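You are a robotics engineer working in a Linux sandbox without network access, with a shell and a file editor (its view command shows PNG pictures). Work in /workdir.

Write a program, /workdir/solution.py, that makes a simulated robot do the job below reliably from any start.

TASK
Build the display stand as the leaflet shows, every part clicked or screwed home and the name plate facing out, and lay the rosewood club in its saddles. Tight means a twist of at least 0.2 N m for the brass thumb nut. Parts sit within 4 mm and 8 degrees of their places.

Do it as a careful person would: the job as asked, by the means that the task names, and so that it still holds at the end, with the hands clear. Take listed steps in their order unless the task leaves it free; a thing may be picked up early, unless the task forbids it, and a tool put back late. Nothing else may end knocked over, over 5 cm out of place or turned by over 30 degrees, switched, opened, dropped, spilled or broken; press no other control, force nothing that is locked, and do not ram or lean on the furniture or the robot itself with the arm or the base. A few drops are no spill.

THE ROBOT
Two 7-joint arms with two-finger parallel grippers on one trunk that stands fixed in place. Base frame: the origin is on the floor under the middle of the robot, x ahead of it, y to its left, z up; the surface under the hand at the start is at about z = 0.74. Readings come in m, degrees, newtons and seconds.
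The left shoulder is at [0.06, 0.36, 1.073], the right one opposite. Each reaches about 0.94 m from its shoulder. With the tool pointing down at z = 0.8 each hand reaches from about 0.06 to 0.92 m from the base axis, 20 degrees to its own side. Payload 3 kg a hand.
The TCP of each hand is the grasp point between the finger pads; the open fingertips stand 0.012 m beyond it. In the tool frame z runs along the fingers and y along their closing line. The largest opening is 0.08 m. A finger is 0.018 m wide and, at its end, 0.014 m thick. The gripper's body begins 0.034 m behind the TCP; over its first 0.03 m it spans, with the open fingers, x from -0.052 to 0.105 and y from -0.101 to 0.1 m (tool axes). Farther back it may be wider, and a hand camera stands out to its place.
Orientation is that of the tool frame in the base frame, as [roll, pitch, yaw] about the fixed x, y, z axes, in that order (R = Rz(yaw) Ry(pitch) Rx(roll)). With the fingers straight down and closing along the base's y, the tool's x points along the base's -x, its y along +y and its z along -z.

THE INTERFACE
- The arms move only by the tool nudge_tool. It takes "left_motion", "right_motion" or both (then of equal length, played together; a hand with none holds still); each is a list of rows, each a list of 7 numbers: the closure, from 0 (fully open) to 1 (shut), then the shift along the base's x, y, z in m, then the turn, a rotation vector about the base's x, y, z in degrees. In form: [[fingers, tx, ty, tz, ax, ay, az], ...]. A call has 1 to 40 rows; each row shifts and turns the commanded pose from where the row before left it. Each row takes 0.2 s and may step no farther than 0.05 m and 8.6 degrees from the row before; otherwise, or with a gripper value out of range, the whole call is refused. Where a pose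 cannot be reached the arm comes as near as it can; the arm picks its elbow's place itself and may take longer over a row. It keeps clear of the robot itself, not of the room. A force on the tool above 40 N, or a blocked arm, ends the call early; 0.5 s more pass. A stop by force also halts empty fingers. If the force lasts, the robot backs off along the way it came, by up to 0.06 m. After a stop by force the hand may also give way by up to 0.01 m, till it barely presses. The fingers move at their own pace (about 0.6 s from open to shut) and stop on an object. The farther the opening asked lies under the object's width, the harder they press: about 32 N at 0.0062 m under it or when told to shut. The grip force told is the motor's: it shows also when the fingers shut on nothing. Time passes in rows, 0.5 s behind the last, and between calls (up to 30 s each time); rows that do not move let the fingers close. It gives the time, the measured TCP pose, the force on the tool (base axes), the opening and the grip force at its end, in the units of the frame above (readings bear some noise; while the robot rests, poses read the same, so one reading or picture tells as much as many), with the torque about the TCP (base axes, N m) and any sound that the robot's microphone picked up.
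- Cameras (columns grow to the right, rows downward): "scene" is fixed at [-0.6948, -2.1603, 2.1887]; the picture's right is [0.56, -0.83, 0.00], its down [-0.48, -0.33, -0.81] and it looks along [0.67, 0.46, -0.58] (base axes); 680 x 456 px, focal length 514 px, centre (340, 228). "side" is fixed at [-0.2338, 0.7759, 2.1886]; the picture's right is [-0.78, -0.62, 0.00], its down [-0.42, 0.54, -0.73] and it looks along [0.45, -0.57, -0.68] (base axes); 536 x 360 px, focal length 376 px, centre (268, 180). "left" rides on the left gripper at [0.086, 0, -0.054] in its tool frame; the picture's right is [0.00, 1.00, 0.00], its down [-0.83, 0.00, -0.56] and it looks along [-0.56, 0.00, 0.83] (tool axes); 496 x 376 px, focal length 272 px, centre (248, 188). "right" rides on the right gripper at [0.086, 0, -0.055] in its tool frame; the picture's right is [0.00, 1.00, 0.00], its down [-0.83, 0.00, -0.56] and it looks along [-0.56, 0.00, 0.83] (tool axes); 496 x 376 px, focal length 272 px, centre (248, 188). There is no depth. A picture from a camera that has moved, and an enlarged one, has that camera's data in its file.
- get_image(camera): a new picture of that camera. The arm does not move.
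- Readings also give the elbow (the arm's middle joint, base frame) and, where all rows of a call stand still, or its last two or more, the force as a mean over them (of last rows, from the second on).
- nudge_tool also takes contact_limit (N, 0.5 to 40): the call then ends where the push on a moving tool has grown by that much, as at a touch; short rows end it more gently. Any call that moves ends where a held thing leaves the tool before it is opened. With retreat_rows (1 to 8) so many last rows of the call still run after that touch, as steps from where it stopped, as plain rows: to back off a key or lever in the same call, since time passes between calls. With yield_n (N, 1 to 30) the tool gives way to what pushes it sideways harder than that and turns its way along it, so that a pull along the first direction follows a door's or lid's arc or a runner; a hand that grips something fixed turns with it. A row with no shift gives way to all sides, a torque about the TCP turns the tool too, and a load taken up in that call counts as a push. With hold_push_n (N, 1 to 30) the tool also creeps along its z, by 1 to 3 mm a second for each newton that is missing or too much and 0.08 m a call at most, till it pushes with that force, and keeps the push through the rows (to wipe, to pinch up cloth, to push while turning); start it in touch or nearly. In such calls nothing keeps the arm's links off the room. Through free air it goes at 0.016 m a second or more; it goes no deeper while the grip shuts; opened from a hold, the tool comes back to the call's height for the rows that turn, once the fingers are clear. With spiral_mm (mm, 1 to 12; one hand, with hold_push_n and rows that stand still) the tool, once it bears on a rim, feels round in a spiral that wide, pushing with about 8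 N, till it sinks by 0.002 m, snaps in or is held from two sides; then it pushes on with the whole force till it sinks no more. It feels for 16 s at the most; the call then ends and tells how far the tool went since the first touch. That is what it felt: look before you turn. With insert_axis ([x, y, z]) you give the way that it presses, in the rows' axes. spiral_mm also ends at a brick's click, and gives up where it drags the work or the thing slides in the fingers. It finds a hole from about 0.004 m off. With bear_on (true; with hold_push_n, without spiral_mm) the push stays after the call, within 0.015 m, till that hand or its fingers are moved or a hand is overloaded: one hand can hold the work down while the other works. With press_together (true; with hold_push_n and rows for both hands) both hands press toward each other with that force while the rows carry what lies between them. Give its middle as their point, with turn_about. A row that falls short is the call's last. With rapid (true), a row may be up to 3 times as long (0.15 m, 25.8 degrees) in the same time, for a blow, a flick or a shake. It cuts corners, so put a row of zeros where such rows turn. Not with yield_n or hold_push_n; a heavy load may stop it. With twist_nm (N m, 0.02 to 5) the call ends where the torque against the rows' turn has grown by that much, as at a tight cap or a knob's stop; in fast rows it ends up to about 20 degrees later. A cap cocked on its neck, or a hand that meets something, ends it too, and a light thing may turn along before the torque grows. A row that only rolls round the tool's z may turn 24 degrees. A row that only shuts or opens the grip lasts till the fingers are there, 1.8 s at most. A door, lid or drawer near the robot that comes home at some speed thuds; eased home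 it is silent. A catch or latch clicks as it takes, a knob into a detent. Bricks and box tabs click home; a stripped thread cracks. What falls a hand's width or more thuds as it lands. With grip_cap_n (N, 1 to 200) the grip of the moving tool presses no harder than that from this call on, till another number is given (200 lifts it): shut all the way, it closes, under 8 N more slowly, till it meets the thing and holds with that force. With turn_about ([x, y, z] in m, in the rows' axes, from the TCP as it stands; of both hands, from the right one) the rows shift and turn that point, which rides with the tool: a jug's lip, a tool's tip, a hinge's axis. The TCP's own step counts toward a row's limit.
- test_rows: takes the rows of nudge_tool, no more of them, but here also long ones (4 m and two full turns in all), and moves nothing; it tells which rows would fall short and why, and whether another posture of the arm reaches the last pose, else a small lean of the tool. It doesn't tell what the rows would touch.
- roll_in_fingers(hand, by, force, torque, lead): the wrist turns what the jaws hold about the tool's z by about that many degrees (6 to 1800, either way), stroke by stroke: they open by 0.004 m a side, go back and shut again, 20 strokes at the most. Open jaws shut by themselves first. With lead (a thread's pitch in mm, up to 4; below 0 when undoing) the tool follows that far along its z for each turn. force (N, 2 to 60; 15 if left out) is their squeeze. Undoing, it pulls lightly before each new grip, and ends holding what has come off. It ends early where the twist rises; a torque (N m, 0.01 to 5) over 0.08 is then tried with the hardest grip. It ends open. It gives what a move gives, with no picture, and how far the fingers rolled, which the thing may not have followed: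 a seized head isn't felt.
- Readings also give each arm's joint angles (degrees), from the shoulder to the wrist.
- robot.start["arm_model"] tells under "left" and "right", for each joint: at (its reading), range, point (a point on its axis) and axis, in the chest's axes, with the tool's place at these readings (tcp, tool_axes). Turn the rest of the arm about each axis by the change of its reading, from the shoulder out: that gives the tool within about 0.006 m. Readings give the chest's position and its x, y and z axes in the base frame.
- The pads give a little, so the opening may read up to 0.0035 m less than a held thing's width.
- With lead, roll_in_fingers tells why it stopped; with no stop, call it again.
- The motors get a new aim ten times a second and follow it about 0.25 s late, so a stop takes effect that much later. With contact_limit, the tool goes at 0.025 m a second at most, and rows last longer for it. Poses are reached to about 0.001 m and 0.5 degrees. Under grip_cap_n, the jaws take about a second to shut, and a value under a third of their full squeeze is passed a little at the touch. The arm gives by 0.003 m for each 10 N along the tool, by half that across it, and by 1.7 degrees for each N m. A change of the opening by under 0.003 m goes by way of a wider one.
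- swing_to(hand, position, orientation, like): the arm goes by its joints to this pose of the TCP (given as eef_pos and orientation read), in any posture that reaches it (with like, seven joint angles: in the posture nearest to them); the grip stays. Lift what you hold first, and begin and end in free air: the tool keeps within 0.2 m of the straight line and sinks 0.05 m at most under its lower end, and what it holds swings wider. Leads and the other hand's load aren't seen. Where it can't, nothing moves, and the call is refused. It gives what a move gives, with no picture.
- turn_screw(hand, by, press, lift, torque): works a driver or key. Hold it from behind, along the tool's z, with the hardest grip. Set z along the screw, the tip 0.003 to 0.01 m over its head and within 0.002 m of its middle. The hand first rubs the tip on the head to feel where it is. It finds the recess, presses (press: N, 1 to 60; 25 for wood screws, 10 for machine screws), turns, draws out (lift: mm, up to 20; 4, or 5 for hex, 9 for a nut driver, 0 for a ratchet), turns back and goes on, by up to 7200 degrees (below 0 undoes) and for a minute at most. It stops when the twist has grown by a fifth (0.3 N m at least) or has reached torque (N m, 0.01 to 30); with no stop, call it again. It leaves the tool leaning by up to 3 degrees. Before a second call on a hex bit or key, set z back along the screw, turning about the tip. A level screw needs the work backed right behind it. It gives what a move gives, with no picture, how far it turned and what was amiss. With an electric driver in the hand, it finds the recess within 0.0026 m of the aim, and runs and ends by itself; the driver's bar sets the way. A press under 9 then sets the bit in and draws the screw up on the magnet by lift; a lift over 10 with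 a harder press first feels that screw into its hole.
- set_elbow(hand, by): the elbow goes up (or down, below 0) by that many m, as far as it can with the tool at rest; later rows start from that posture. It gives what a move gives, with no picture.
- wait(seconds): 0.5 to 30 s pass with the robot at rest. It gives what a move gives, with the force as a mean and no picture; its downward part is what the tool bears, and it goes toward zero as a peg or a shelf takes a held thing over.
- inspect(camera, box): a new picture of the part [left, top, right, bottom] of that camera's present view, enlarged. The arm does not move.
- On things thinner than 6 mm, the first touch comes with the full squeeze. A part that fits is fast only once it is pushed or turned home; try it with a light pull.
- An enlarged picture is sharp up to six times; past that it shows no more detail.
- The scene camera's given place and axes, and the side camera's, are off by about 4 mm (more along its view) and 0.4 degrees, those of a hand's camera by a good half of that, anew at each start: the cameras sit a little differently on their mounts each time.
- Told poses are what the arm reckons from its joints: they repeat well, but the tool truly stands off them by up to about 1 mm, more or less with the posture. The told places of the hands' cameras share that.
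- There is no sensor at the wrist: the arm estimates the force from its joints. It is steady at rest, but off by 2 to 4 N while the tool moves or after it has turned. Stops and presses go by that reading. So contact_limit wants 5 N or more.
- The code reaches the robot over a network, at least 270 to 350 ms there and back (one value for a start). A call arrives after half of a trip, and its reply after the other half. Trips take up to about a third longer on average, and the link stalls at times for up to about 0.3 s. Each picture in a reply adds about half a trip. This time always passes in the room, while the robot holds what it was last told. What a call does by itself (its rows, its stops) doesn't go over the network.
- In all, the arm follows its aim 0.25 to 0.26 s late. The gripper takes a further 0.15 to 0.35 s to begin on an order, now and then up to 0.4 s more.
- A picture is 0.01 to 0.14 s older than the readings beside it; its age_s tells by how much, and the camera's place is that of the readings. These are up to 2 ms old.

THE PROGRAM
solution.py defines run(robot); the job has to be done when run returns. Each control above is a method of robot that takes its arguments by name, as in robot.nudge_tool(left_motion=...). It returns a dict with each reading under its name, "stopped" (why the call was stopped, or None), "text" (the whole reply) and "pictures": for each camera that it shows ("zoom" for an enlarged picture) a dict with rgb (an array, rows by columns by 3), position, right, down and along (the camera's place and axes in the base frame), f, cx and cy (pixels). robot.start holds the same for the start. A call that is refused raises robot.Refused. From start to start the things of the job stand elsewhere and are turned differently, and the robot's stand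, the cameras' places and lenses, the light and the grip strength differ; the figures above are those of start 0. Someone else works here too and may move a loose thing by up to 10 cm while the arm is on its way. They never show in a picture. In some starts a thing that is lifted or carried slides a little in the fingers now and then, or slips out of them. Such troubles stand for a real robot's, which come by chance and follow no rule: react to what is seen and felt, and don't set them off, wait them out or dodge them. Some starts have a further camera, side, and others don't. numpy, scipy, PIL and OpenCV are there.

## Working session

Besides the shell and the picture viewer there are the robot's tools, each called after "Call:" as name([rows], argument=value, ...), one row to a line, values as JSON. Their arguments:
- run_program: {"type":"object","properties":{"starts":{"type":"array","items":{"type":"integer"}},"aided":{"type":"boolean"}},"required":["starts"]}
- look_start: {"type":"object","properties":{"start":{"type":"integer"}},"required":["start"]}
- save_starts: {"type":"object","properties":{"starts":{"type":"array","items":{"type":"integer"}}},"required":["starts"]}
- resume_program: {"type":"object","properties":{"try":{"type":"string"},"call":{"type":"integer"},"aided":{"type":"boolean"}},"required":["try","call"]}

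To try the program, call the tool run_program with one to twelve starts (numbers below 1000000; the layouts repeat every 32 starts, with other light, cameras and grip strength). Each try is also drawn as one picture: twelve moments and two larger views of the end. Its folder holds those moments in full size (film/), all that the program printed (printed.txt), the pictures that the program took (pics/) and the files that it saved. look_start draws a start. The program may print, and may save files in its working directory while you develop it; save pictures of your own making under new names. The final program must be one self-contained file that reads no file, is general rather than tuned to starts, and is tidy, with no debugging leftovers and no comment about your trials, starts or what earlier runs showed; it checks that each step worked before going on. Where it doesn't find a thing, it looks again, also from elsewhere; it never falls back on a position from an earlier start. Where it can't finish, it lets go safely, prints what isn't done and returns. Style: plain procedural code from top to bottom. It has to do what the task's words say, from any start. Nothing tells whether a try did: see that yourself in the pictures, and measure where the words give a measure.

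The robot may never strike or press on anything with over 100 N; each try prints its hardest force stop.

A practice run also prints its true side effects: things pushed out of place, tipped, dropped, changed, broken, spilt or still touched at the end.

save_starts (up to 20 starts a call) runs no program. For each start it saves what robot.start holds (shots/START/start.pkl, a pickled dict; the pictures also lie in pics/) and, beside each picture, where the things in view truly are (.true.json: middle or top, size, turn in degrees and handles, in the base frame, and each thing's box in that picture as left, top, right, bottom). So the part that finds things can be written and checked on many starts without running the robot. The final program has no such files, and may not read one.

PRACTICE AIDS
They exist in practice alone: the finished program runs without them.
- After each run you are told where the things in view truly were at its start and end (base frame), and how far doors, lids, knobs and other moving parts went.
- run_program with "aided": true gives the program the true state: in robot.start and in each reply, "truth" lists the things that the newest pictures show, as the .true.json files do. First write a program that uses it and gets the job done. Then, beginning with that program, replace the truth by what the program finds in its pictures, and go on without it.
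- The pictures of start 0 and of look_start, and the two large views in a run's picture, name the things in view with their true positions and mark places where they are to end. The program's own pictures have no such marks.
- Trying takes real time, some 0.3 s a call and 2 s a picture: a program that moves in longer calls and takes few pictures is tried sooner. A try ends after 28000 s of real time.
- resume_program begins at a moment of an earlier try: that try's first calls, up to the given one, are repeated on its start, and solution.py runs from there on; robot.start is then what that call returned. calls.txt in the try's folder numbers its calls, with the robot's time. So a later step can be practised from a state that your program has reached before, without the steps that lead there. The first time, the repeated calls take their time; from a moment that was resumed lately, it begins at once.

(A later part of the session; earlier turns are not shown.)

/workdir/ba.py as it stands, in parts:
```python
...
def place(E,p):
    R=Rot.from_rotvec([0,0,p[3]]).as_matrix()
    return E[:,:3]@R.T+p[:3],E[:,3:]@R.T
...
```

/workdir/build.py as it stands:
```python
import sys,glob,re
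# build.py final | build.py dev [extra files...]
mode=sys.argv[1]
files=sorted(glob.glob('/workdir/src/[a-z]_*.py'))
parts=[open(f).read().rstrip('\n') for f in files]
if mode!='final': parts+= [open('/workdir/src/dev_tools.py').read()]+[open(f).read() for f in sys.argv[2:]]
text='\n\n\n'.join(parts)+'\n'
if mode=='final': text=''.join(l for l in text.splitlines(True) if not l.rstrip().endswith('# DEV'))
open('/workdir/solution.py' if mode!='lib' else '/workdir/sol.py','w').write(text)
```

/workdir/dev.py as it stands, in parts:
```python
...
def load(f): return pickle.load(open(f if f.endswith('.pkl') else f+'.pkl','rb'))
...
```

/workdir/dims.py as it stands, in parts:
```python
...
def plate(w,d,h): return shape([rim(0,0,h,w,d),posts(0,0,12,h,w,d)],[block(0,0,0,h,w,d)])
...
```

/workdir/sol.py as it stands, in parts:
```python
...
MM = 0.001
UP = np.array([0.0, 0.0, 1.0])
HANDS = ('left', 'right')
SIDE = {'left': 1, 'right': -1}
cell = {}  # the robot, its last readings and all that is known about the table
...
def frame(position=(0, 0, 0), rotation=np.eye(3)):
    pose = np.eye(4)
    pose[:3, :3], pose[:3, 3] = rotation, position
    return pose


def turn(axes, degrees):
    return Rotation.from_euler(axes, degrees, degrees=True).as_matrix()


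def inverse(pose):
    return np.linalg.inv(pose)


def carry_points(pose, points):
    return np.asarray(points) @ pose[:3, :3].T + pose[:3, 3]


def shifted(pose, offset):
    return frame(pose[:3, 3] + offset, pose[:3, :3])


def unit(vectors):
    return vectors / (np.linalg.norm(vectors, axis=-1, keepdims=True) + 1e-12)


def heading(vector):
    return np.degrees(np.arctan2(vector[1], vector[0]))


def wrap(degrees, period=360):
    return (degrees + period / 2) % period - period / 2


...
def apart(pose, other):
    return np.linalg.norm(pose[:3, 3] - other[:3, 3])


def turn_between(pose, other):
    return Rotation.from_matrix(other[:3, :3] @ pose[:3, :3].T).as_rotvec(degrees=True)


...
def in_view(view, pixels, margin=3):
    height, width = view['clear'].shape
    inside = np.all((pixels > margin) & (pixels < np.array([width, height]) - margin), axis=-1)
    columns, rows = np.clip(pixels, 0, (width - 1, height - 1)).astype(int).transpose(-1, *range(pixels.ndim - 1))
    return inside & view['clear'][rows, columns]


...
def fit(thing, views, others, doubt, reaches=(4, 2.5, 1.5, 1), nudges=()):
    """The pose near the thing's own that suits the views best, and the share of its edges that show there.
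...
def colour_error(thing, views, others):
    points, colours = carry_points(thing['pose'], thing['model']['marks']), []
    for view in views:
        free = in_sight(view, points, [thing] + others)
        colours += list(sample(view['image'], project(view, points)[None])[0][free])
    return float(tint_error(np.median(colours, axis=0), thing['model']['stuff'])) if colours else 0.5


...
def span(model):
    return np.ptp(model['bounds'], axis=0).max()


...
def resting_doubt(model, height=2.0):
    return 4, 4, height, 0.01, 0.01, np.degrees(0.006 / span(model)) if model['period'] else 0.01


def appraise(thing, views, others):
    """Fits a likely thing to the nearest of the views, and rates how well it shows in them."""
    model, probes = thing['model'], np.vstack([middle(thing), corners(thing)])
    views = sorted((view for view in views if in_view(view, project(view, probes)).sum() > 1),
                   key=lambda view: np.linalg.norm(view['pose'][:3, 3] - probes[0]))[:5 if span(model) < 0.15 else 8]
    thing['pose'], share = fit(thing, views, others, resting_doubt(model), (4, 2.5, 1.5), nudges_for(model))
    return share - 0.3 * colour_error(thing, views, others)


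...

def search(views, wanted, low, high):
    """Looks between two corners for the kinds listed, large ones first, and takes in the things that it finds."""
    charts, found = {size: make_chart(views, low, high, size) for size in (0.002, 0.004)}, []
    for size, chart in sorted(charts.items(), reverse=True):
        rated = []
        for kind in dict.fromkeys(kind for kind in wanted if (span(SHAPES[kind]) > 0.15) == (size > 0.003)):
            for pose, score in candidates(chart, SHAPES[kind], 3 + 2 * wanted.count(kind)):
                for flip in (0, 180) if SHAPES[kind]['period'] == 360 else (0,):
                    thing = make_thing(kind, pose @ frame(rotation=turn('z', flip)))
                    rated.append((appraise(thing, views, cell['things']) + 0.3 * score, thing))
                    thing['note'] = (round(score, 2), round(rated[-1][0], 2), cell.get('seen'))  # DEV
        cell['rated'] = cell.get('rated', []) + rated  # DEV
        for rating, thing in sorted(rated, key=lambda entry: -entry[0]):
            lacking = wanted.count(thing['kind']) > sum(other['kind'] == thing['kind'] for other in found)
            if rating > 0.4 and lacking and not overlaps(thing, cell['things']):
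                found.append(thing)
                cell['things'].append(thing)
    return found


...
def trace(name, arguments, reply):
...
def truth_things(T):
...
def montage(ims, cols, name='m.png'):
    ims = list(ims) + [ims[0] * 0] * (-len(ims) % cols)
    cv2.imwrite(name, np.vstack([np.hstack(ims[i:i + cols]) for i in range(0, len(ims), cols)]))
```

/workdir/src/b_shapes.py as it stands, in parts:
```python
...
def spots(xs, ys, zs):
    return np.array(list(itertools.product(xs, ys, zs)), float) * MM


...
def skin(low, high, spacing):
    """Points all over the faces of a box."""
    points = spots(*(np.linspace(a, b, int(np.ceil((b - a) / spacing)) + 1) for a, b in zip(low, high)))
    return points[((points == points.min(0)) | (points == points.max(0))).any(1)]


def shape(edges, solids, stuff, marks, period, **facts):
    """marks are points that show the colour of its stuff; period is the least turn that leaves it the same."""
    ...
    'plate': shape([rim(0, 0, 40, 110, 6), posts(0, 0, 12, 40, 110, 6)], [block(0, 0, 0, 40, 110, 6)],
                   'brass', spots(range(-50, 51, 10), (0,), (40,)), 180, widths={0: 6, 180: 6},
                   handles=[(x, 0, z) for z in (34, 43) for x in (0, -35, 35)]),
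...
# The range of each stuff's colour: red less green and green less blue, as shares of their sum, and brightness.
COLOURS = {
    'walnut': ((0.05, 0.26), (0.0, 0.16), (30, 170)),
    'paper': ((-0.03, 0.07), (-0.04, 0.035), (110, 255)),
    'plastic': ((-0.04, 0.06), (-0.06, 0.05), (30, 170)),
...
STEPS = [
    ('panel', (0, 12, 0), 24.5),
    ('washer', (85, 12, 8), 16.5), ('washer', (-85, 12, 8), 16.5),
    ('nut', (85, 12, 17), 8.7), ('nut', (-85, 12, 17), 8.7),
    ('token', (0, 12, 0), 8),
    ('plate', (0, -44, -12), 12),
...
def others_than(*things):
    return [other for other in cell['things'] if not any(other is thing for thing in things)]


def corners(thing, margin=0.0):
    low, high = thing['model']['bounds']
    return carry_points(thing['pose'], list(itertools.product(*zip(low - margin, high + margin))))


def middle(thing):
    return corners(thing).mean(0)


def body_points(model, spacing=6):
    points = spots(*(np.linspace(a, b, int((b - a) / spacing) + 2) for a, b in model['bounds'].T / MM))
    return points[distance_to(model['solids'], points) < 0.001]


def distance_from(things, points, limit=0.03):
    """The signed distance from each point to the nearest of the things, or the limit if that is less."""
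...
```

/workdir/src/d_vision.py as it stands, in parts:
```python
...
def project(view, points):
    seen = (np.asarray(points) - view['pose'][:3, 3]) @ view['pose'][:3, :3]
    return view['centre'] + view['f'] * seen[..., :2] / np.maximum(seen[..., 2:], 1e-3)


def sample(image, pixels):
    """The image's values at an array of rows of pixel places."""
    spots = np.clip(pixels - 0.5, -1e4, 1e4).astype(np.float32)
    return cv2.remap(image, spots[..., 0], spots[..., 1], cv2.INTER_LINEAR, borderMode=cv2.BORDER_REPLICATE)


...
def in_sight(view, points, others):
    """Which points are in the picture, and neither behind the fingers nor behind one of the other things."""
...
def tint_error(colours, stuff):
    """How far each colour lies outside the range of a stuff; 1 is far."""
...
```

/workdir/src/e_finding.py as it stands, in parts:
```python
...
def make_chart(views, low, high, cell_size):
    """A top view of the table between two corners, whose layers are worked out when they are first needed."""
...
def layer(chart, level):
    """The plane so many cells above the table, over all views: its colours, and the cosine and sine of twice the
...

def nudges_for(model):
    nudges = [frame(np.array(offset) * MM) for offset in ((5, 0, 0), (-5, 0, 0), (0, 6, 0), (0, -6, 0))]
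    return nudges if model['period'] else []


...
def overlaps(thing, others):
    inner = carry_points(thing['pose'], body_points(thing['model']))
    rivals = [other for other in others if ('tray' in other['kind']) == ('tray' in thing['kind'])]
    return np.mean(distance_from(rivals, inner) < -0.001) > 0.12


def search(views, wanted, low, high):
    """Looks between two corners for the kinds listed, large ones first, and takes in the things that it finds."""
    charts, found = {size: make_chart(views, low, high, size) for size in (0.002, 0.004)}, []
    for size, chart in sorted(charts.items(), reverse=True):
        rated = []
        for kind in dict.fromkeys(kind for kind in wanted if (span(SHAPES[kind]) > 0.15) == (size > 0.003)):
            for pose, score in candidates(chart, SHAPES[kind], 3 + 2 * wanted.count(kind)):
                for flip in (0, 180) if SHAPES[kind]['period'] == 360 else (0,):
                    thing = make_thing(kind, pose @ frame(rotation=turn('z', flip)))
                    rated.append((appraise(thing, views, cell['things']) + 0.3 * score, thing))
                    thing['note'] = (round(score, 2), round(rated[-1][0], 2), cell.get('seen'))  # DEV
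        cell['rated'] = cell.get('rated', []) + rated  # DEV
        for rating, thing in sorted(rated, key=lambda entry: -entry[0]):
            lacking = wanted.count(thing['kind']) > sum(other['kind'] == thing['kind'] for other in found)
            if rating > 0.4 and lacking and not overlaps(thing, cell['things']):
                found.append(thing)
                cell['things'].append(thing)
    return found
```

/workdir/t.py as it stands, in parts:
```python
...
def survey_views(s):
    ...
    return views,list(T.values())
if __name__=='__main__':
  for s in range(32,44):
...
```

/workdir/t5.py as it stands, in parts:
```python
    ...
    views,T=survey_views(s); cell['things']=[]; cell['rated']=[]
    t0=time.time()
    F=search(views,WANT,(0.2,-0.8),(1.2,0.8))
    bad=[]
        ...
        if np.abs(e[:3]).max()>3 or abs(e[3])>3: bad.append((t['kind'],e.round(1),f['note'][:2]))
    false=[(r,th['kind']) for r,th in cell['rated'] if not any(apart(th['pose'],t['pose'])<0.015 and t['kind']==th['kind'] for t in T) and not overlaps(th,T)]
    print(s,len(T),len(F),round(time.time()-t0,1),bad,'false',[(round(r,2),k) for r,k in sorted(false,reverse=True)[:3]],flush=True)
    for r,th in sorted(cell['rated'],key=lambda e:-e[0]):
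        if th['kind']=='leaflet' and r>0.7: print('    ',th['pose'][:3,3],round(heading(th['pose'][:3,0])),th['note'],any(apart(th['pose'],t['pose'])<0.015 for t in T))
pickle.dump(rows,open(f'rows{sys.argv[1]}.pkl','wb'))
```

```bash
cd /workdir; python - <<'E'
s=open('src/e_finding.py').read()
s=s.replace('''def nudges_for''','''def find_table_top(chart):
    """The outline of the table, as the hull of the largest patch of its wood."""
    wood = (tint_error(layer(chart, 0)[..., :3], 'table top') < 0.2).astype(np.uint8)
    wood = cv2.morphologyEx(wood, cv2.MORPH_OPEN, np.ones((4, 4)))
    _, patches, sizes, _ = cv2.connectedComponentsWithStats(cv2.dilate(wood, np.ones((9, 9))))
    largest = (patches == 1 + sizes[1:, cv2.CC_STAT_AREA].argmax()) & (wood > 0)
    return cv2.convexHull(chart['grid'][largest].astype(np.float32))


def from_table_edge(place):
    return cv2.pointPolygonTest(cell['table top'], (float(place[0]), float(place[1])), True)


def nudges_for''')
s=s.replace("""            if rating > 0.4 and lacking and not overlaps(thing, cell['things']):""","""            if rating > 0.4 and lacking and from_table_edge(middle(thing)) > 0 and not overlaps(thing, cell['things']):""")
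open('src/e_finding.py','w').write(s)
s=open('src/b_shapes.py').read()
s=s.replace("""COLOURS = {
""","""COLOURS = {
    'table top': ((0.0, 0.17), (0.06, 0.22), (80, 255)),
""")
open('src/b_shapes.py','w').write(s)
s=open('t5.py').read()
a=s.index("    for r,th in sorted(cell"); b=s.index("pickle.dump(rows")
s=s[:a]+s[b:]
s=s.replace("    t0=time.time()\n","    t0=time.time(); cell['table top']=find_table_top(make_chart(views,(0.2,-0.9),(1.3,0.9),0.004)); H=cell['table top'][:,0]; cl=[t for t in T if t['kind']=='club'][0]['pose'][:2,3]; print('  table',H.min(0)-cl,H.max(0)-cl,round(cv2.contourArea(H),2))\n")
s=s.replace("false=[(r,th['kind'])","false=[(r,th['kind'],tuple(th['pose'][:2,3].round(3).tolist()))").replace("and not overlaps(th,T)]","and not overlaps(th,T) and from_table_edge(middle(th))>0]").replace("[(round(r,2),k) for r,k in","[(round(r,2),k,p) for r,k,p in")
open('t5.py','w').write(s)
E
python build.py lib; export OMP_NUM_THREADS=1 OPENBLAS_NUM_THREADS=1; (timeout 550 python t5.py 32 33 34 35 36 37 > o1.txt 2>&1 &) ; timeout 550 python t5.py 38 39 40 41 42 43; sleep 8; cat o1.txt; python - <<'E'
import pickle,numpy as np
np.set_printoptions(suppress=True,linewidth=200,precision=2)
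rows=pickle.load(open('rows32.pkl','rb'))+pickle.load(open('rows38.pkl','rb'))
for k in dict.fromkeys(r[1] for r in rows):
    G=[r for r in rows if r[1]==k]; E=np.array([r[2] for r in G]); N=np.array([r[3][:2] for r in G]); C=np.array([r[3][2] for r in G])
    print(f'{k:13s}',E.mean(0),np.abs(E).max(0),'score/rating',N.min(0),N.max(0),'col',C.min(0),C.max(0))
E
```

```text
  table [-0.096 -0.629] [0.684 0.631] 0.98
38 18 18 33.2 [] false [(0.73, 'plate', (0.532, 0.192)), (0.64, 'plate', (0.533, 0.174)), (0.62, 'plate', (0.533, 0.16))]
  table [-0.136 -0.626] [0.62  0.634] 0.94
39 18 18 29.3 [] false [(0.71, 'plate', (0.59, 0.169)), (0.7, 'plate', (0.593, 0.132)), (0.69, 'plate', (0.59, 0.147))]
  table [-0.1   -0.628] [0.7   0.628] 1.0
40 18 18 30.6 [] false [(0.68, 'plate', (0.352, 0.034)), (0.55, 'token', (0.559, -0.481)), (0.54, 'large saddle', (0.377, -0.537))]
  table [-0.104 -0.619] [0.7   0.641] 1.01
41 18 18 29.3 [] false [(0.56, 'large saddle', (0.446, 0.588)), (0.46, 'washer', (0.777, -0.495)), (0.46, 'brass tray', (0.603, 0.347))]
  table [-0.096 -0.621] [0.688 0.635] 0.98
42 18 18 24.0 [] false [(0.7, 'plate', (0.529, 0.224)), (0.7, 'plate', (0.529, 0.217)), (0.66, 'plate', (0.529, 0.206))]
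  table [-0.086 -0.663] [0.722 0.621] 1.02
43 18 18 24.6 [] false [(0.85, 'leaflet', (1.082, -0.281)), (0.49, 'pillar tray', (0.611, -0.215)), (0.48, 'brass tray', (0.612, 0.506))]
  table [-0.112 -0.626] [0.692 0.634] 1.01
32 18 18 32.7 [] false [(0.63, 'leaflet', (1.102, 0.408)), (0.55, 'large saddle', (0.445, 0.588)), (0.49, 'washer', (0.42, -0.505))]
  table [-0.102 -0.617] [0.674 0.639] 0.97
33 18 18 28.9 [('leaflet', array([ 2. , -7.5, -0.2,  0.3]), (0.73, 0.84))] false [(0.75, 'plate', (0.643, -0.143)), (0.74, 'plate', (0.643, -0.127)), (0.57, 'leaflet', (0.742, -0.591))]
  table [-0.106 -0.648] [0.698 0.632] 1.02
34 18 18 29.3 [] false [(0.82, 'plate', (0.381, 0.492)), (0.75, 'plate', (0.352, 0.121)), (0.51, 'washer', (0.381, 0.037))]
  table [-0.11  -0.628] [0.67  0.632] 0.98
35 18 18 26.3 [('leaflet', array([ 9.1, -1.3,  0.6, -0.1]), (0.81, 0.99))] false [(0.97, 'washer', (0.684, -0.282)), (0.65, 'plate', (0.547, 0.178)), (0.63, 'plate', (0.549, 0.147))]
  table [-0.093 -0.63 ] [0.731 0.63 ] 1.02
36 18 18 27.4 [] false [(0.9, 'washer', (0.634, -0.282)), (0.63, 'plate', (0.396, 0.047)), (0.49, 'washer', (0.568, -0.458))]
  table [-0.136 -0.636] [0.668 0.624] 1.0
37 18 18 25.9 [] false [(0.97, 'washer', (0.684, -0.282)), (0.76, 'plate', (0.546, 0.21)), (0.75, 'plate', (0.546, 0.235))]
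plinth        [ 0.27  0.05 -0.47  0.12] [1.04 1.06 1.26 0.56] score/rating [0.66 0.8 ] [0.76 0.95] col [  0.11   0.04 102.66] [  0.15   0.07 127.26]
panel         [-0.15 -0.24  0.03  0.07] [0.97 1.27 0.56 0.25] score/rating [0.81 0.89] [0.89 1.12] col [ 0.33  0.01 85.64] [  0.4    0.04 125.57]
token         [0.   0.05 0.06 0.  ] [1.07 0.81 1.98 0.  ] score/rating [0.52 0.8 ] [0.95 1.01] col [  0.03   0.04 107.63] [  0.13   0.1  228.6 ]
washer        [-0.15 -0.06  0.05 -0.  ] [1.33 1.34 0.82 0.  ] score/rating [0.8  0.83] [0.88 1.09] col [  0.01  -0.03 110.88] [  0.08   0.02 241.92]
plate         [ 0.2  -0.01  0.19 -0.03] [1.24 0.9  1.17 0.59] score/rating [0.77 0.85] [0.93 1.1 ] col [  0.01   0.12 137.35] [  0.13   0.18 219.7 ]
club          [ 0.13  0.77  0.19 -0.08] [1.31 1.31 0.74 0.27] score/rating [0.81 0.91] [0.86 1.08] col [ 0.13 -0.   98.44] [  0.19   0.03 134.94]
slim pillar   [-0.02  0.15 -0.02 -0.32] [0.91 1.06 0.66 2.5 ] score/rating [0.46 0.79] [0.7  0.89] col [ 0.12  0.06 46.42] [ 0.22  0.14 77.42]
nut           [-0.05 -0.16  0.92 -0.  ] [1.27 1.31 1.9  0.  ] score/rating [0.63 0.86] [0.9 1.1] col [ 0.04  0.11 95.07] [  0.2    0.19 209.42]
concho        [-0.21 -0.12  1.14 -0.  ] [1.58 0.9  2.11 0.  ] score/rating [0.52 0.81] [0.74 0.99] col [ -0.15  -0.01 144.18] [ -0.1    0.03 216.67]
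stout pillar  [-0.28 -0.21  0.36 -0.32] [1.68 2.33 2.38 1.6 ] score/rating [0.58 0.65] [0.72 0.87] col [ 0.12  0.05 38.77] [ 0.22  0.13 88.89]
small saddle  [0.21 0.2  0.72 0.08] [1.42 1.12 1.82 0.82] score/rating [0.51 0.84] [0.8  1.05] col [  0.13   0.13 109.45] [  0.19   0.15 170.05]
large saddle  [ 0.05 -0.03  0.78 -0.01] [1.41 0.95 1.38 0.55] score/rating [0.71 0.96] [0.89 1.08] col [  0.09   0.11 135.21] [  0.16   0.15 188.62]
pillar tray   [-0.43  0.91 -0.36 -0.33] [2.62 2.99 1.48 1.54] score/rating [0.61 0.53] [0.71 0.71] col [-0.01 -0.03 78.96] [  0.03   0.01 111.3 ]
brass tray    [-0.23  0.4  -0.57  0.27] [1.12 1.24 1.25 0.57] score/rating [0.53 0.67] [0.62 0.81] col [-0.   -0.04 94.22] [  0.05   0.01 139.57]
leaflet       [ 1.27 -1.14  0.43  0.02] [9.07 7.53 2.44 0.34] score/rating [0.73 0.84] [0.84 1.08] col [  0.01   0.01 185.87] [  0.04   0.04 225.6 ]
```

```bash
cd /workdir; python - <<'E'
from t import *
cell['table']=0.74
rows=[]
for s in range(32,44):
    views,T=survey_views(s)
    p=[t for t in T if t['kind']=='plate'][0]; O=[t for t in T if t is not p]
    ims=[];txt=f'{s} '
    for side in(-1,1):
        g=np.stack(np.meshgrid(np.linspace(-55,55,220),[side*3],np.linspace(40,12,56),indexing='ij'),-1)[:,0].transpose(1,0,2)*MM
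        W=carry_points(p['pose'],g); n=p['pose'][:3,1]*side
        def q(v):
            r=v['pose'][:3,3]-W.mean((0,1)); return (r@n)/np.linalg.norm(r)**2*in_sight(v,W[::8,::8].reshape(-1,3),O).mean()
        for v in sorted(views,key=q,reverse=True)[:2]:
            im=sample(v['image'],project(v,W)); ok=in_sight(v,W.reshape(-1,3),O).reshape(W.shape[:2])
            gr=im.mean(2); d=np.abs(gr[6:-6,14:-10]-gr[6:-6,10:-14])/gr[6:-6,12:-12].mean(); o=ok[6:-6,12:-12]
            txt+=f'| {q(v):.1f} {d[o].mean() if o.any() else -1:.3f} '
            ims.append((im*ok[...,None]).clip(0,255).astype(np.uint8)[:,:,::-1])
    rows+=ims; print(txt)
montage(rows,4)
E
```

```text
32 | 1.3 0.098 | 1.0 0.062 | 0.0 -1.000 | 0.0 -1.000 
33 | 1.6 0.148 | 0.8 0.064 | 0.0 -1.000 | 0.0 -1.000 
34 | 0.8 0.054 | 0.6 0.055 | 0.8 0.010 | 0.5 0.010 
35 | 1.2 0.163 | 0.6 0.070 | 0.0 -1.000 | 0.0 -1.000 
36 | 1.0 0.125 | 1.0 0.132 | 0.0 -1.000 | 0.0 -1.000 
37 | 1.1 0.140 | 0.6 0.063 | 0.0 -1.000 | 0.0 -1.000 
38 | 1.6 0.142 | 0.8 0.074 | 0.0 -1.000 | 0.0 -1.000 
39 | 1.7 0.138 | 1.2 0.097 | -0.0 -1.000 | 0.0 -1.000 
40 | 0.9 0.043 | 0.8 0.031 | 0.5 0.010 | 0.5 0.008 
41 | 1.3 0.126 | 1.0 0.063 | 0.0 -1.000 | 0.0 -1.000 
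42 | 1.3 0.146 | 0.6 0.067 | 0.0 -1.000 | 0.0 -1.000 
43 | 1.3 0.088 | 1.0 0.062 | -0.0 -1.000 | -0.0 -1.000 
```

View /workdir/m.png

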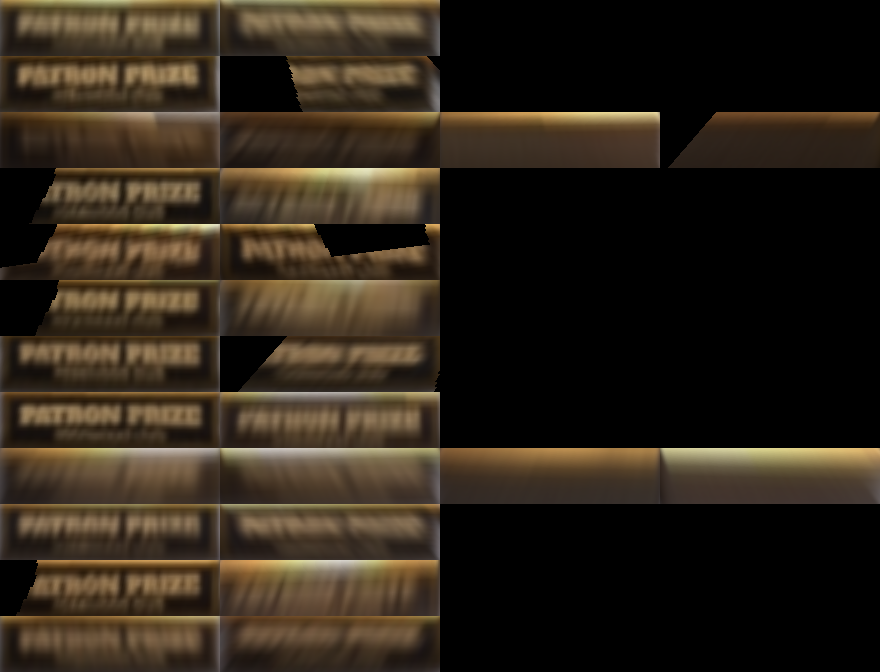

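```bash
cd /workdir; python - <<'E'
s=open('src/b_shapes.py').read()
s=s.replace("""spots(range(-50, 51, 10), (0,), (40,)), 180, widths""","""spots(range(-50, 51, 10), (0,), (40,)), 360, widths""")
open('src/b_shapes.py','w').write(s)

s=open('src/e_finding.py').read()
a=s.index('def appraise'); b=s.index('def search(')
s=s[:a]+'''def faces_front(plate, views, others):
    """Whether the lettering is on the plate's front, going by the face that shows best in any of the views."""
    best, answer = 0, False
    for side, view in itertools.product((-1, 1), views):
        face = carry_points(plate['pose'], spots(range(-48, 49, 2), (3 * side,), range(16, 37, 4)))
        free, ray = in_sight(view, face, others).reshape(49, 6), view['pose'][:3, 3] - face.mean(0)
        quality = side * ray @ plate['pose'][:3, 1] / (ray @ ray) * free.mean()
        if quality > best and free.mean() > 0.3:
            grey = sample(view['image'], project(view, face).reshape(49, 6, 2)).mean(2)
            contrast = np.abs(np.diff(grey, axis=0))[free[1:] & free[:-1]].mean() / grey[free].mean()
            best, answer = quality, (contrast > 0.02) == (side < 0)
    return answer


def set_on_floor(thing):
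    """Puts a thing at just the height of the table or of a tray's floor, if it is near that."""
    in_tray = any('tray' in other['kind'] and distance_from([other], middle(thing)[None] * (1, 1, 0) + (cell['table'] + 0.002) * UP)[0] < 0
                  for other in others_than(thing))
    floor = cell['table'] + thing['model']['floors'][-1 if in_tray else 0] * MM
    if abs(thing['pose'][2, 3] - floor) < 0.0035:
        thing['pose'][2, 3] = floor


def appraise(thing, views, others):
    """Fits a likely thing to the nearest of the views, and rates how well it shows in them."""
    model, probes = thing['model'], np.vstack([middle(thing), corners(thing)])
    views = sorted((view for view in views if in_view(view, project(view, probes)).sum() > 1),
                   key=lambda view: np.linalg.norm(view['pose'][:3, 3] - probes[0]))[:5 if span(model) < 0.1 else 8]
    thing['pose'], share = fit(thing, views, others, resting_doubt(model), (4, 2.5, 1.5), nudges_for(model))
    backward = thing['kind'] == 'plate' and not faces_front(thing, views, others)
    return share - 0.3 * colour_error(thing, views, others) - 0.3 * backward


def overlaps(thing, others):
    """Whether a thing would lie within or under one of the others; trays only count among themselves."""
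    inner = carry_points(thing['pose'], body_points(thing['model']))
    rivals = [other for other in others if ('tray' in other['kind']) == ('tray' in thing['kind'])]
    return any(np.mean(distance_from(rivals, inner + rise * UP) < -0.001) > 0.12 for rise in (0, 0.007))


'''+s[b:]
s=s.replace("""                found.append(thing)
                cell['things'].append(thing)
""","""                found.append(thing)
                cell['things'].append(thing)
""")
open('src/e_finding.py','w').write(s)
E
cat > src/c_arms.py <<'E'
# ---------------------------------------------------------------- the arms

FINGERS_DOWN = np.diag([-1.0, 1.0, -1.0])
WIDEST = 0.08
WRIST_MIDDLE = -45


def tool_pose(position, yaw, pitch=0.0, roll=0.0):
    """Fingers down; at yaw 0 the camera is on the robot's side, and a pitch tips the fingers away from it."""
    return frame(position, turn('ZYX', [yaw, -pitch, roll]) @ FINGERS_DOWN)


def yaw_at(hand, pose, wrist):
    return heading(pose[:3, 3] - cell['shoulder'][hand]) + wrist * SIDE[hand]


def tool_angles(hand, pose, wrist=WRIST_MIDDLE):
    """Yaw, pitch and roll, with the yaw counted within the turn that keeps the last joint nearest to wrist."""
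    yaw, pitch, roll = Rotation.from_matrix(pose[:3, :3] @ FINGERS_DOWN).as_euler('ZYX', degrees=True)
    expected = yaw_at(hand, pose, wrist)
    return np.array([expected + wrap(yaw - expected), -pitch, roll])


def reading(hand, name):
    return np.array(cell['reading'][f'{hand}_{name}'])


def tool(hand):
    return frame(reading(hand, 'eef_pos'), turn('xyz', reading(hand, 'orientation')))


def finger_gap(hand):
    return float(reading(hand, 'finger_gap'))


def command(name, **arguments):
    cell['reading'] = reply = getattr(cell['robot'], name)(**arguments)
    trace(name, arguments, reply)  # DEV
    cell['clicks'] += any(sound in reply['text'] for sound in ('heard: snap', 'heard: click'))
    return reply


def rows_through(hand, goals, pace, turn_pace=8):
    rows, last = [], tool(hand)
    start = np.r_[last[:3, 3], tool_angles(hand, last, reading(hand, 'joint angles')[6])]
    for goal in goals:
        change = np.r_[goal[:3, 3], tool_angles(hand, goal)] - start
        count = int(max(np.linalg.norm(change[:3]) / pace, np.abs(change[3:]).sum() / turn_pace)) + 1
        for step in range(1, count + 1):
            between = start + change * step / count
            pose = tool_pose(between[:3], *between[3:])
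            rows.append([cell['closure'][hand], *(pose[:3, 3] - last[:3, 3]), *turn_between(last, pose)])
            last = pose
        start = start + change
    return np.array(rows).tolist()


def still_rows(hand, count):
    return [[cell['closure'][hand], 0, 0, 0, 0, 0, 0]] * count


def nudge(hand, rows, **options):
    return command('nudge_tool', **{f'{hand}_motion': rows}, **options)


def move(hand, *goals, pace=0.04, settle=2, **options):
    """Takes the tool through the goals in straight lines; tells whether it came to the last of them."""
    rows = rows_through(hand, goals, pace) + still_rows(hand, settle)
    for first in range(0, len(rows), 40):
        if nudge(hand, rows[first:first + 40], **options)['stopped']:
            return False
    return apart(tool(hand), goals[-1]) < 0.004 and np.linalg.norm(turn_between(tool(hand), goals[-1])) < 3


def can_follow(hand, goals):
    for pace in (0.05, 0.08, 0.12, 0.2, 0.4):
        rows = rows_through(hand, goals, pace, 250 * pace)
        if len(rows) <= 40:
            text = cell['robot'].test_rows(**{f'{hand}_motion': rows})['text']  # DEV
            if 'every row is in reach' not in text: print('    test', hand, len(rows), text[:260])  # DEV
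            return 'every row is in reach' in text  # DEV
            return 'every row is in reach' in cell['robot'].test_rows(**{f'{hand}_motion': rows})['text']
    return False


def ask_gap(hand, gap):
    """Sets the opening that the next rows will ask for."""
    cell['closure'][hand] = float(np.clip(1 - gap / WIDEST, 0, 1))


def set_gap(hand, gap):
    ask_gap(hand, gap)
    nudge(hand, still_rows(hand, 1))
    return finger_gap(hand)


def reach_margin(hand, pose):
    """How far, in m, the wrist is from the nearer bound of the shell that it can move in."""
    along, shoulder = pose[:3, 2], cell['shoulder'][hand]
    flange = pose[:3, 3] - 0.207 * along
    inward = shoulder - flange
    stretch = np.linalg.norm(flange + 0.088 * unit(inward - along * (inward @ along)) - shoulder)
    return min(0.712 - stretch, stretch - 0.228)


def arm_ease(hand, pose):
    """1 where the arm takes the pose with ease, 0 at its limits."""
    wrist = abs(tool_angles(hand, pose)[0] - yaw_at(hand, pose, WRIST_MIDDLE))
    camera = np.linalg.norm((carry_points(pose, (0.105, 0, -0.09)) - cell['shoulder'][hand])[:2])
    return min(reach_margin(hand, pose) / 0.025, (160 - wrist) / 25, (camera - 0.19) / 0.04, 1 - wrist / 3000)
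E
cat > src/f_planning.py <<'E'
# ---------------------------------------------------------------- planning grips and ways

FINGER = np.vstack([skin((-9, 0, -8), (9, 14.5, 12), 4), skin((-10, 7, -20), (10, 22, -8), 6),
                    skin((-12, 8, -34), (12, 29, -20), 6)])
HAND_BODY = np.vstack([skin((-32, -101, -70), (32, 101, -34), 9), skin((-52, -18, -70), (105, 18, -34), 9),
                       skin((-55, -100, -130), (105, 100, -100), 30), skin((-60, -60, -300), (60, 60, -130), 40)])
SLACK = 0.009  # how much wider than a part the fingers open


def hand_points(gap):
    finger = FINGER + (0, gap / 2, 0)
    return np.vstack([finger, finger * (1, -1, 1), HAND_BODY])


def room_for(points, obstacles):
    """1 where the points have room all round, though they may be just above a floor; 0 where they touch."""
    sunk = min(distance_from(obstacles, points, 0.001).min(), points[:, 2].min() - cell['table'])
    return min((sunk + 0.002) / 0.001, distance_from(obstacles, points + 0.006 * UP, 0.006).min() / 0.006)


def raised(pose, load=()):
    """The pose at the height from which the hand and its load (points in the tool frame) pass over all but the leaflet."""
    ceiling = max(corners(thing)[:, 2].max() for thing in cell['things'] if thing['kind'] != 'leaflet' and 'held' not in thing)
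    lowest = carry_points(pose, np.vstack([hand_points(0.04), *load]))[:, 2].min()
    return shifted(pose, max(ceiling + 0.018 - lowest, 0) * UP)


def grips(part):
    """The ways to hold a part, plain ones first: the tool's pose in its frame, the width there, and the load."""
    model, found = part['model'], []
    for (rank, handle), (yaw, width), pitch in itertools.product(
            enumerate(model['handles']), model['widths'].items(), (0, -10, 10, -20, 20, -30, 30)):
        rise = 12 * np.cos(np.radians(pitch)) + 9 * np.sin(np.radians(abs(pitch))) - 12
        pose = tool_pose((handle + rise * UP) * MM, yaw, pitch)
        load = carry_points(inverse(pose), body_points(model, max(12, span(model) / MM / 20)))
        found.append(dict(pose=pose, width=width * MM, load=load, cost=abs(pitch) / 80 + 0.06 * rank))
    return sorted(found, key=lambda grip: grip['cost'])


def best_stance(hand, grip, pose, period, obstacles):
    """Of the turns that leave a part at this pose the same, the one that suits the grip best, with its rating."""
    lift = raised(pose @ grip['pose'], [grip['load']])[2, 3] - (pose @ grip['pose'])[2, 3]
    options = []
    for spin in range(0, 360, period or 15):
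        turned = pose @ frame(rotation=turn('z', spin))
        place = turned @ grip['pose']
        if reach_margin(hand, place) > 0 and not was_refused(hand, place):
            options.append((min(arm_ease(hand, place), arm_ease(hand, shifted(place, lift * UP))), turned))
    best = 0, None
    for ease, turned in sorted(options, key=lambda option: -option[0]):
        if ease > best[0]:
            points = carry_points(turned @ grip['pose'], hand_points(grip['width'] + SLACK))
            rating = min(ease, room_for(points, obstacles))
            best = max(best, (rating, turned), key=lambda entry: entry[0])
    return best


def was_refused(hand, place):
    return any(hand == other and apart(place, pose) < 0.006 and np.linalg.norm(turn_between(place, pose)) < 8
               for other, pose in cell['refused'])


def stances(part, pose, only=None):
    """For each hand and grip that can hold the part at this pose: its rating and the part's pose, turned to suit."""
    obstacles = [thing for thing in others_than(part) if distance_from([thing], pose[None, :3, 3], 0.3)[0] < 0.25]
    found = {}
    for (number, grip), hand in itertools.product(enumerate(grips(part)), HANDS):
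        if only is None or (hand, number) in only:
            rating, turned = best_stance(hand, grip, pose, part['model']['period'], obstacles)
            if rating > 0:
                found[hand, number] = rating, turned, grip
    return found


def plans_between(part, sources, targets):
    plans = []
    for key in sources.keys() & targets.keys():
        (picking, source, grip), (placing, target, _) = sources[key], targets[key]
        rating = min(picking, placing) + 0.02 * max(picking, placing) - grip['cost']
        plans.append(dict(part=part, hand=key[0], grip=grip, source=source, target=target, rating=rating))
    return sorted(plans, key=lambda plan: (-plan['rating'], plan['hand']))


def free_spots(part, count):
    """Poses on the bare table where the part could wait, the ones that both arms reach first."""
    low, high = cell['table top'][:, 0].min(0), cell['table top'][:, 0].max(0)
    places = spots(*(np.arange(a, b, 10) for a, b in zip(low / MM, high / MM)), (cell['table'] / MM + 6,))
    room = np.minimum(distance_from(others_than(part), places, 0.07), [from_table_edge(place) for place in places])
    reach = [np.linalg.norm(places[:, :2] - cell['shoulder'][hand][:2], axis=1) for hand in HANDS]
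    merit = room - np.maximum(np.maximum(*reach) - 0.72, 0) / 3 - np.maximum(0.36 - np.minimum(*reach), 0) / 3
    body = body_points(part['model'], 8)
    for _ in range(count):
        place = places[merit.argmax()]
        merit[np.linalg.norm(places - place, axis=1) < 0.05] = -np.inf
        for yaw in range(0, part['model']['period'] or 1, 45):
            pose = frame((*place[:2], cell['table']), turn('z', yaw))
            points = carry_points(pose, body)
            if distance_from(others_than(part), points).min() > 0.008 and min(map(from_table_edge, points[::3])) > 0.012:
                yield pose


def choose_plan(parts, seat):
    """The best way to bring one of the parts to the seat, or else to a spot from where it can go there."""
    ends = [(part, stances(part, part['pose']), stances(part, seat)) for part in parts]
    plans = [dict(plan, final=True) for part, sources, targets in ends for plan in plans_between(part, sources, targets)[:1]]
    for part, sources, targets in ends:
        limit = min(max((rating - grip['cost'] for rating, _, grip in end.values()), default=-1) for end in (sources, targets))
        for spot in free_spots(part, 10) if sources and targets else ():
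            if max((plan['rating'] for plan in plans), default=-1) > limit - 0.5:
                break
            between = stances(part, spot, sources.keys() | targets.keys())
            first, second = plans_between(part, sources, between), plans_between(part, between, targets)
            if first and second:
                plans.append(dict(first[0], final=False, rating=min(first[0]['rating'], second[0]['rating']) - 0.4))
    return max(plans, key=lambda plan: plan['rating'], default=None)


def route(hand, start, goal, load=()):
    """The poses by which the tool goes up from start and across to above goal, round the leaflet and its own shoulder."""
    ends = raised(start, load), raised(goal, load)
    first, last = (np.r_[pose[:3, 3], tool_angles(hand, pose)] for pose in ends)
    points = np.vstack([hand_points(WIDEST)[::5], *load])
    leaflets = [thing for thing in cell['things'] if thing['kind'] == 'leaflet']
    best = -np.inf, None
    for share, radius in [(0.5, None), *itertools.product((0.5, 0.2, 0.8), (0.55, 0.45, 0.38))]:
        via = first + (last - first) * share
        if radius:
            via[:2] = cell['shoulder'][hand][:2] + radius * unit(via[:2] - cell['shoulder'][hand][:2])
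        path = [tool_pose(stop[:3], *stop[3:]) for stop in np.vstack([np.linspace(first, via, 7), np.linspace(via, last, 7)])]
        rating = min(min(arm_ease(hand, pose) + 0.3, distance_from(leaflets, carry_points(pose, points)).min() / 0.03, 1) for pose in path)
        if rating > best[0] + 0.05:
            best = rating, [path[7]] if radius else []
        if rating > 0.95:
            break
    return [ends[0], *best[1], ends[1]]
E
python build.py lib
cat > t6.py <<'E'
from sol import *
import sys,json,glob
def layout(s):
    T={}
    for f in glob.glob(f'shots/{s}/pics/*.true.json'):
        j=json.load(open(f)); j=j if isinstance(j,list) else j['things']
        for t in truth_things(j): T[t['kind'],*t['pose'][:2,3].round(3)]=t
    return list(T.values())
def merge(stand,part,foot):
    m=stand['model']; e=part['model']['edges'].copy(); so=part['model']['solids'].copy(); e[:,:3]+=np.array(foot)*MM; so[:,:3]+=np.array(foot)*MM
    stand['model']=shape([m['edges'],e],np.vstack([m['solids'],so]),m['stuff'],m['marks'],360,floors=(24,))
if __name__=='__main__':
  cell.update(table=0.74,refused=[],shoulder={h:np.array((0.06,0.36*SIDE[h],1.073)) for h in HANDS})
  for s in range(int(sys.argv[1]),int(sys.argv[2])):
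    T=cell['things']=layout(s); t0=time.time()
    stand=[t for t in T if t['kind']=='plinth'][0]; c=[t for t in T if t['kind']=='club'][0]['pose'][:2,3]
    cell['table top']=np.array([[c+(a,b)] for a,b in((-.095,-.63),(.69,-.63),(.69,.63),(-.095,.63))],np.float32)
    out=f'{s} n{len(T)} x{stand["pose"][0,3]:.2f} '
    for kind,foot,depth in STEPS:
        for a in range(4):
            parts=[t for t in T if t['kind']==kind]
            p=choose_plan(parts,stand['pose']@frame(np.array(foot)*MM))
            if p is None: out+=f'**{kind} NONE({[len(stances(q,q["pose"])) for q in parts]},{len(stances(parts[0],stand["pose"]@frame(np.array(foot)*MM))) if parts else 0})** '; part=parts[0] if parts else None; break
            part=p['part']; pitch=tool_angles('left',p['grip']['pose'])[1]
            if not p['final'] or p['rating']<0.7 or (kind=='nut' and abs(pitch)>1): out+=f"{kind[:7].replace(' ','')}{'' if p['final'] else '>'}{p['hand'][0].upper()}{pitch:.0f}:{p['rating']:.2f} "
            if p['final']: break
            part['pose']=p['target']
        if part: T[:]=others_than(part); merge(stand,part,foot)
    print(out,round(time.time()-t0),flush=True)
E
export OMP_NUM_THREADS=1 OPENBLAS_NUM_THREADS=1; (timeout 550 python t6.py 0 16 > o1.txt 2>&1 &) ; timeout 550 python t6.py 16 32; sleep 8; cat o1.txt
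```

```text
16 n16 x0.66 washerR-30:0.49 stoutpL30:-0.26  4
17 n16 x0.67 nutR10:0.89 largesL10:0.54  4
18 n16 x0.62  4
19 n16 x0.65 **nut NONE([],0)** largesL10:0.53  4
20 n15 x0.59 washerR-30:0.24 **token NONE([],0)** **concho NONE([],0)** **concho NONE([],0)** largesL-0:0.67  4
21 n16 x0.76 panelL-30:0.00 washer>R-0:0.61 nutR20:0.65 nut>R-30:-0.25 concho>R-30:0.08 **slim pillar NONE([0],28)**  6
22 n16 x0.70 panelL-20:0.68 washer>R-0:0.61 nutR10:0.85 nutL20:0.68 **small saddle NONE([0],28)**  5
23 n16 x0.67 nutR10:0.13 stoutpL30:0.62 largesL-30:0.61  5
24 n16 x0.73 nutR20:0.77 stoutp>L-0:0.60 larges>L-0:0.35  6
25 n16 x0.72 nutR10:0.84 stoutp>L-0:0.60 larges>L-0:0.36  4
26 n16 x0.66 nutR-20:0.66  4
27 n16 x0.67 washerR-30:0.61 nutR10:0.89 **nut NONE([],0)** largesL-0:0.67  3
28 n16 x0.75 washerR-20:0.36 washerR-30:-0.11 nutR20:0.76 stoutp>L-0:0.60 larges>L-0:0.53  3
29 n16 x0.72 washerR-30:0.61 nutL-30:0.61  4
30 n16 x0.60  4
31 n16 x0.52 washerR-20:0.67  5
0 n16 x0.69 washerR20:0.04 nutL10:0.88 nutR-0:0.01 stoutpL30:0.62 largesL-30:0.61  6
1 n16 x0.72 slimpiL30:0.63 stoutp>L10:0.47 larges>L-0:-0.01 largesR-10:0.39  6
2 n16 x0.59 nutL10:0.87 **concho NONE([],0)** largesL-0:0.67  4
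3 n16 x0.70 nutL-10:0.89 stoutpL30:0.62 largesL-20:0.35  4
4 n16 x0.66  4
5 n16 x0.73 washerR-30:0.61 nutR-30:0.61 stoutpL30:0.62 largesL-20:0.39  4
6 n16 x0.72 washerR-30:-0.28 nutR-20:0.74 tokenL30:-0.14 stoutp>L-0:0.60 larges>L-0:0.00 largesR-0:0.40  5
7 n16 x0.78 panelR-20:0.05 washerR-30:0.21 nutR10:0.89 nutR-30:0.61 stoutp>L-0:0.60 larges>L-0:0.60 clubR20:-0.01  5
8 n16 x0.61 **concho NONE([],0)** largesL-0:0.67  4
9 n16 x0.66  4
10 n16 x0.72 washerR-30:0.61 nutR20:0.63 smallsL20:0.19  3
11 n16 x0.68 washer>R10:0.45 nutL-20:0.62 conchoL30:0.63  7
12 n16 x0.71 nutR10:0.81 stoutp>L-0:0.60 larges>L-0:0.54  5
13 n16 x0.81 **panel NONE([19],12)** washer>R-0:0.36 washer>R-0:0.49 nutL20:0.75 nutL-0:0.02 tokenL30:0.00 **stout pillar NONE([0],14)** largesL30:0.43 **club NONE([8],0)**  7
14 n16 x0.60 **concho NONE([],0)**  5
15 n16 x0.60 **concho NONE([],0)** largesL-0:0.67  4
```

```bash
cd /workdir; cat > t7.py <<'E'
from t6 import *
cell.update(table=0.74,refused=[],shoulder={h:np.array((0.06,0.36*SIDE[h],1.073)) for h in HANDS})
ims=[]
for s in (13,21,22,7,6,1):
    T=layout(s)
    xs,ys=np.arange(1.1,0.3,-0.002),np.arange(0.7,-0.7,-0.002)
    G=np.stack(np.meshgrid(xs,ys,indexing='ij'),-1).reshape(-1,2); im=np.zeros(len(G))
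    for z in (2,8,14,20,35,60): im+=distance_from(T,np.c_[G,np.full(len(G),0.74+z*MM)],0.001)<0
    im=cv2.applyColorMap((im.reshape(len(xs),-1)*42).astype(np.uint8),cv2.COLORMAP_VIRIDIS)
    for sy in(.36,-.36): cv2.circle(im,(int((0.7-sy)/.002),int((1.1-.06)/.002)),400,(255,255,255))
    cv2.putText(im,f'{s} {[t["kind"] for t in T if t["kind"] in("leaflet","brass tray","pillar tray")]}',(5,15),0,.5,(255,255,255)); ims.append(im)
    print(s,[(t['kind'][:8],t['pose'][:2,3].round(3).tolist()) for t in T if t['kind'] in('plinth','stout pillar','slim pillar','small saddle','leaflet')])
montage(ims,2)
E
python t7.py
```

```text
13 [('plinth', [0.813, 0.146]), ('slim pil', [0.694, 0.479]), ('stout pi', [0.934, 0.218]), ('small sa', [0.639, 0.629])]
21 [('plinth', [0.764, 0.128]), ('slim pil', [0.928, 0.567]), ('stout pi', [0.823, 0.467]), ('small sa', [0.733, 0.552])]
22 [('plinth', [0.696, 0.14]), ('slim pil', [0.592, 0.477]), ('stout pi', [0.695, 0.667]), ('small sa', [0.91, 0.574])]
7 [('plinth', [0.784, -0.02]), ('slim pil', [0.626, 0.333]), ('stout pi', [0.729, 0.516]), ('small sa', [0.733, 0.402])]
6 [('plinth', [0.722, -0.022]), ('slim pil', [0.733, 0.539]), ('stout pi', [0.773, 0.317]), ('small sa', [0.527, 0.486])]
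1 [('plinth', [0.718, -0.06]), ('slim pil', [0.883, 0.23]), ('stout pi', [0.825, 0.147]), ('small sa', [0.653, 0.444])]
```

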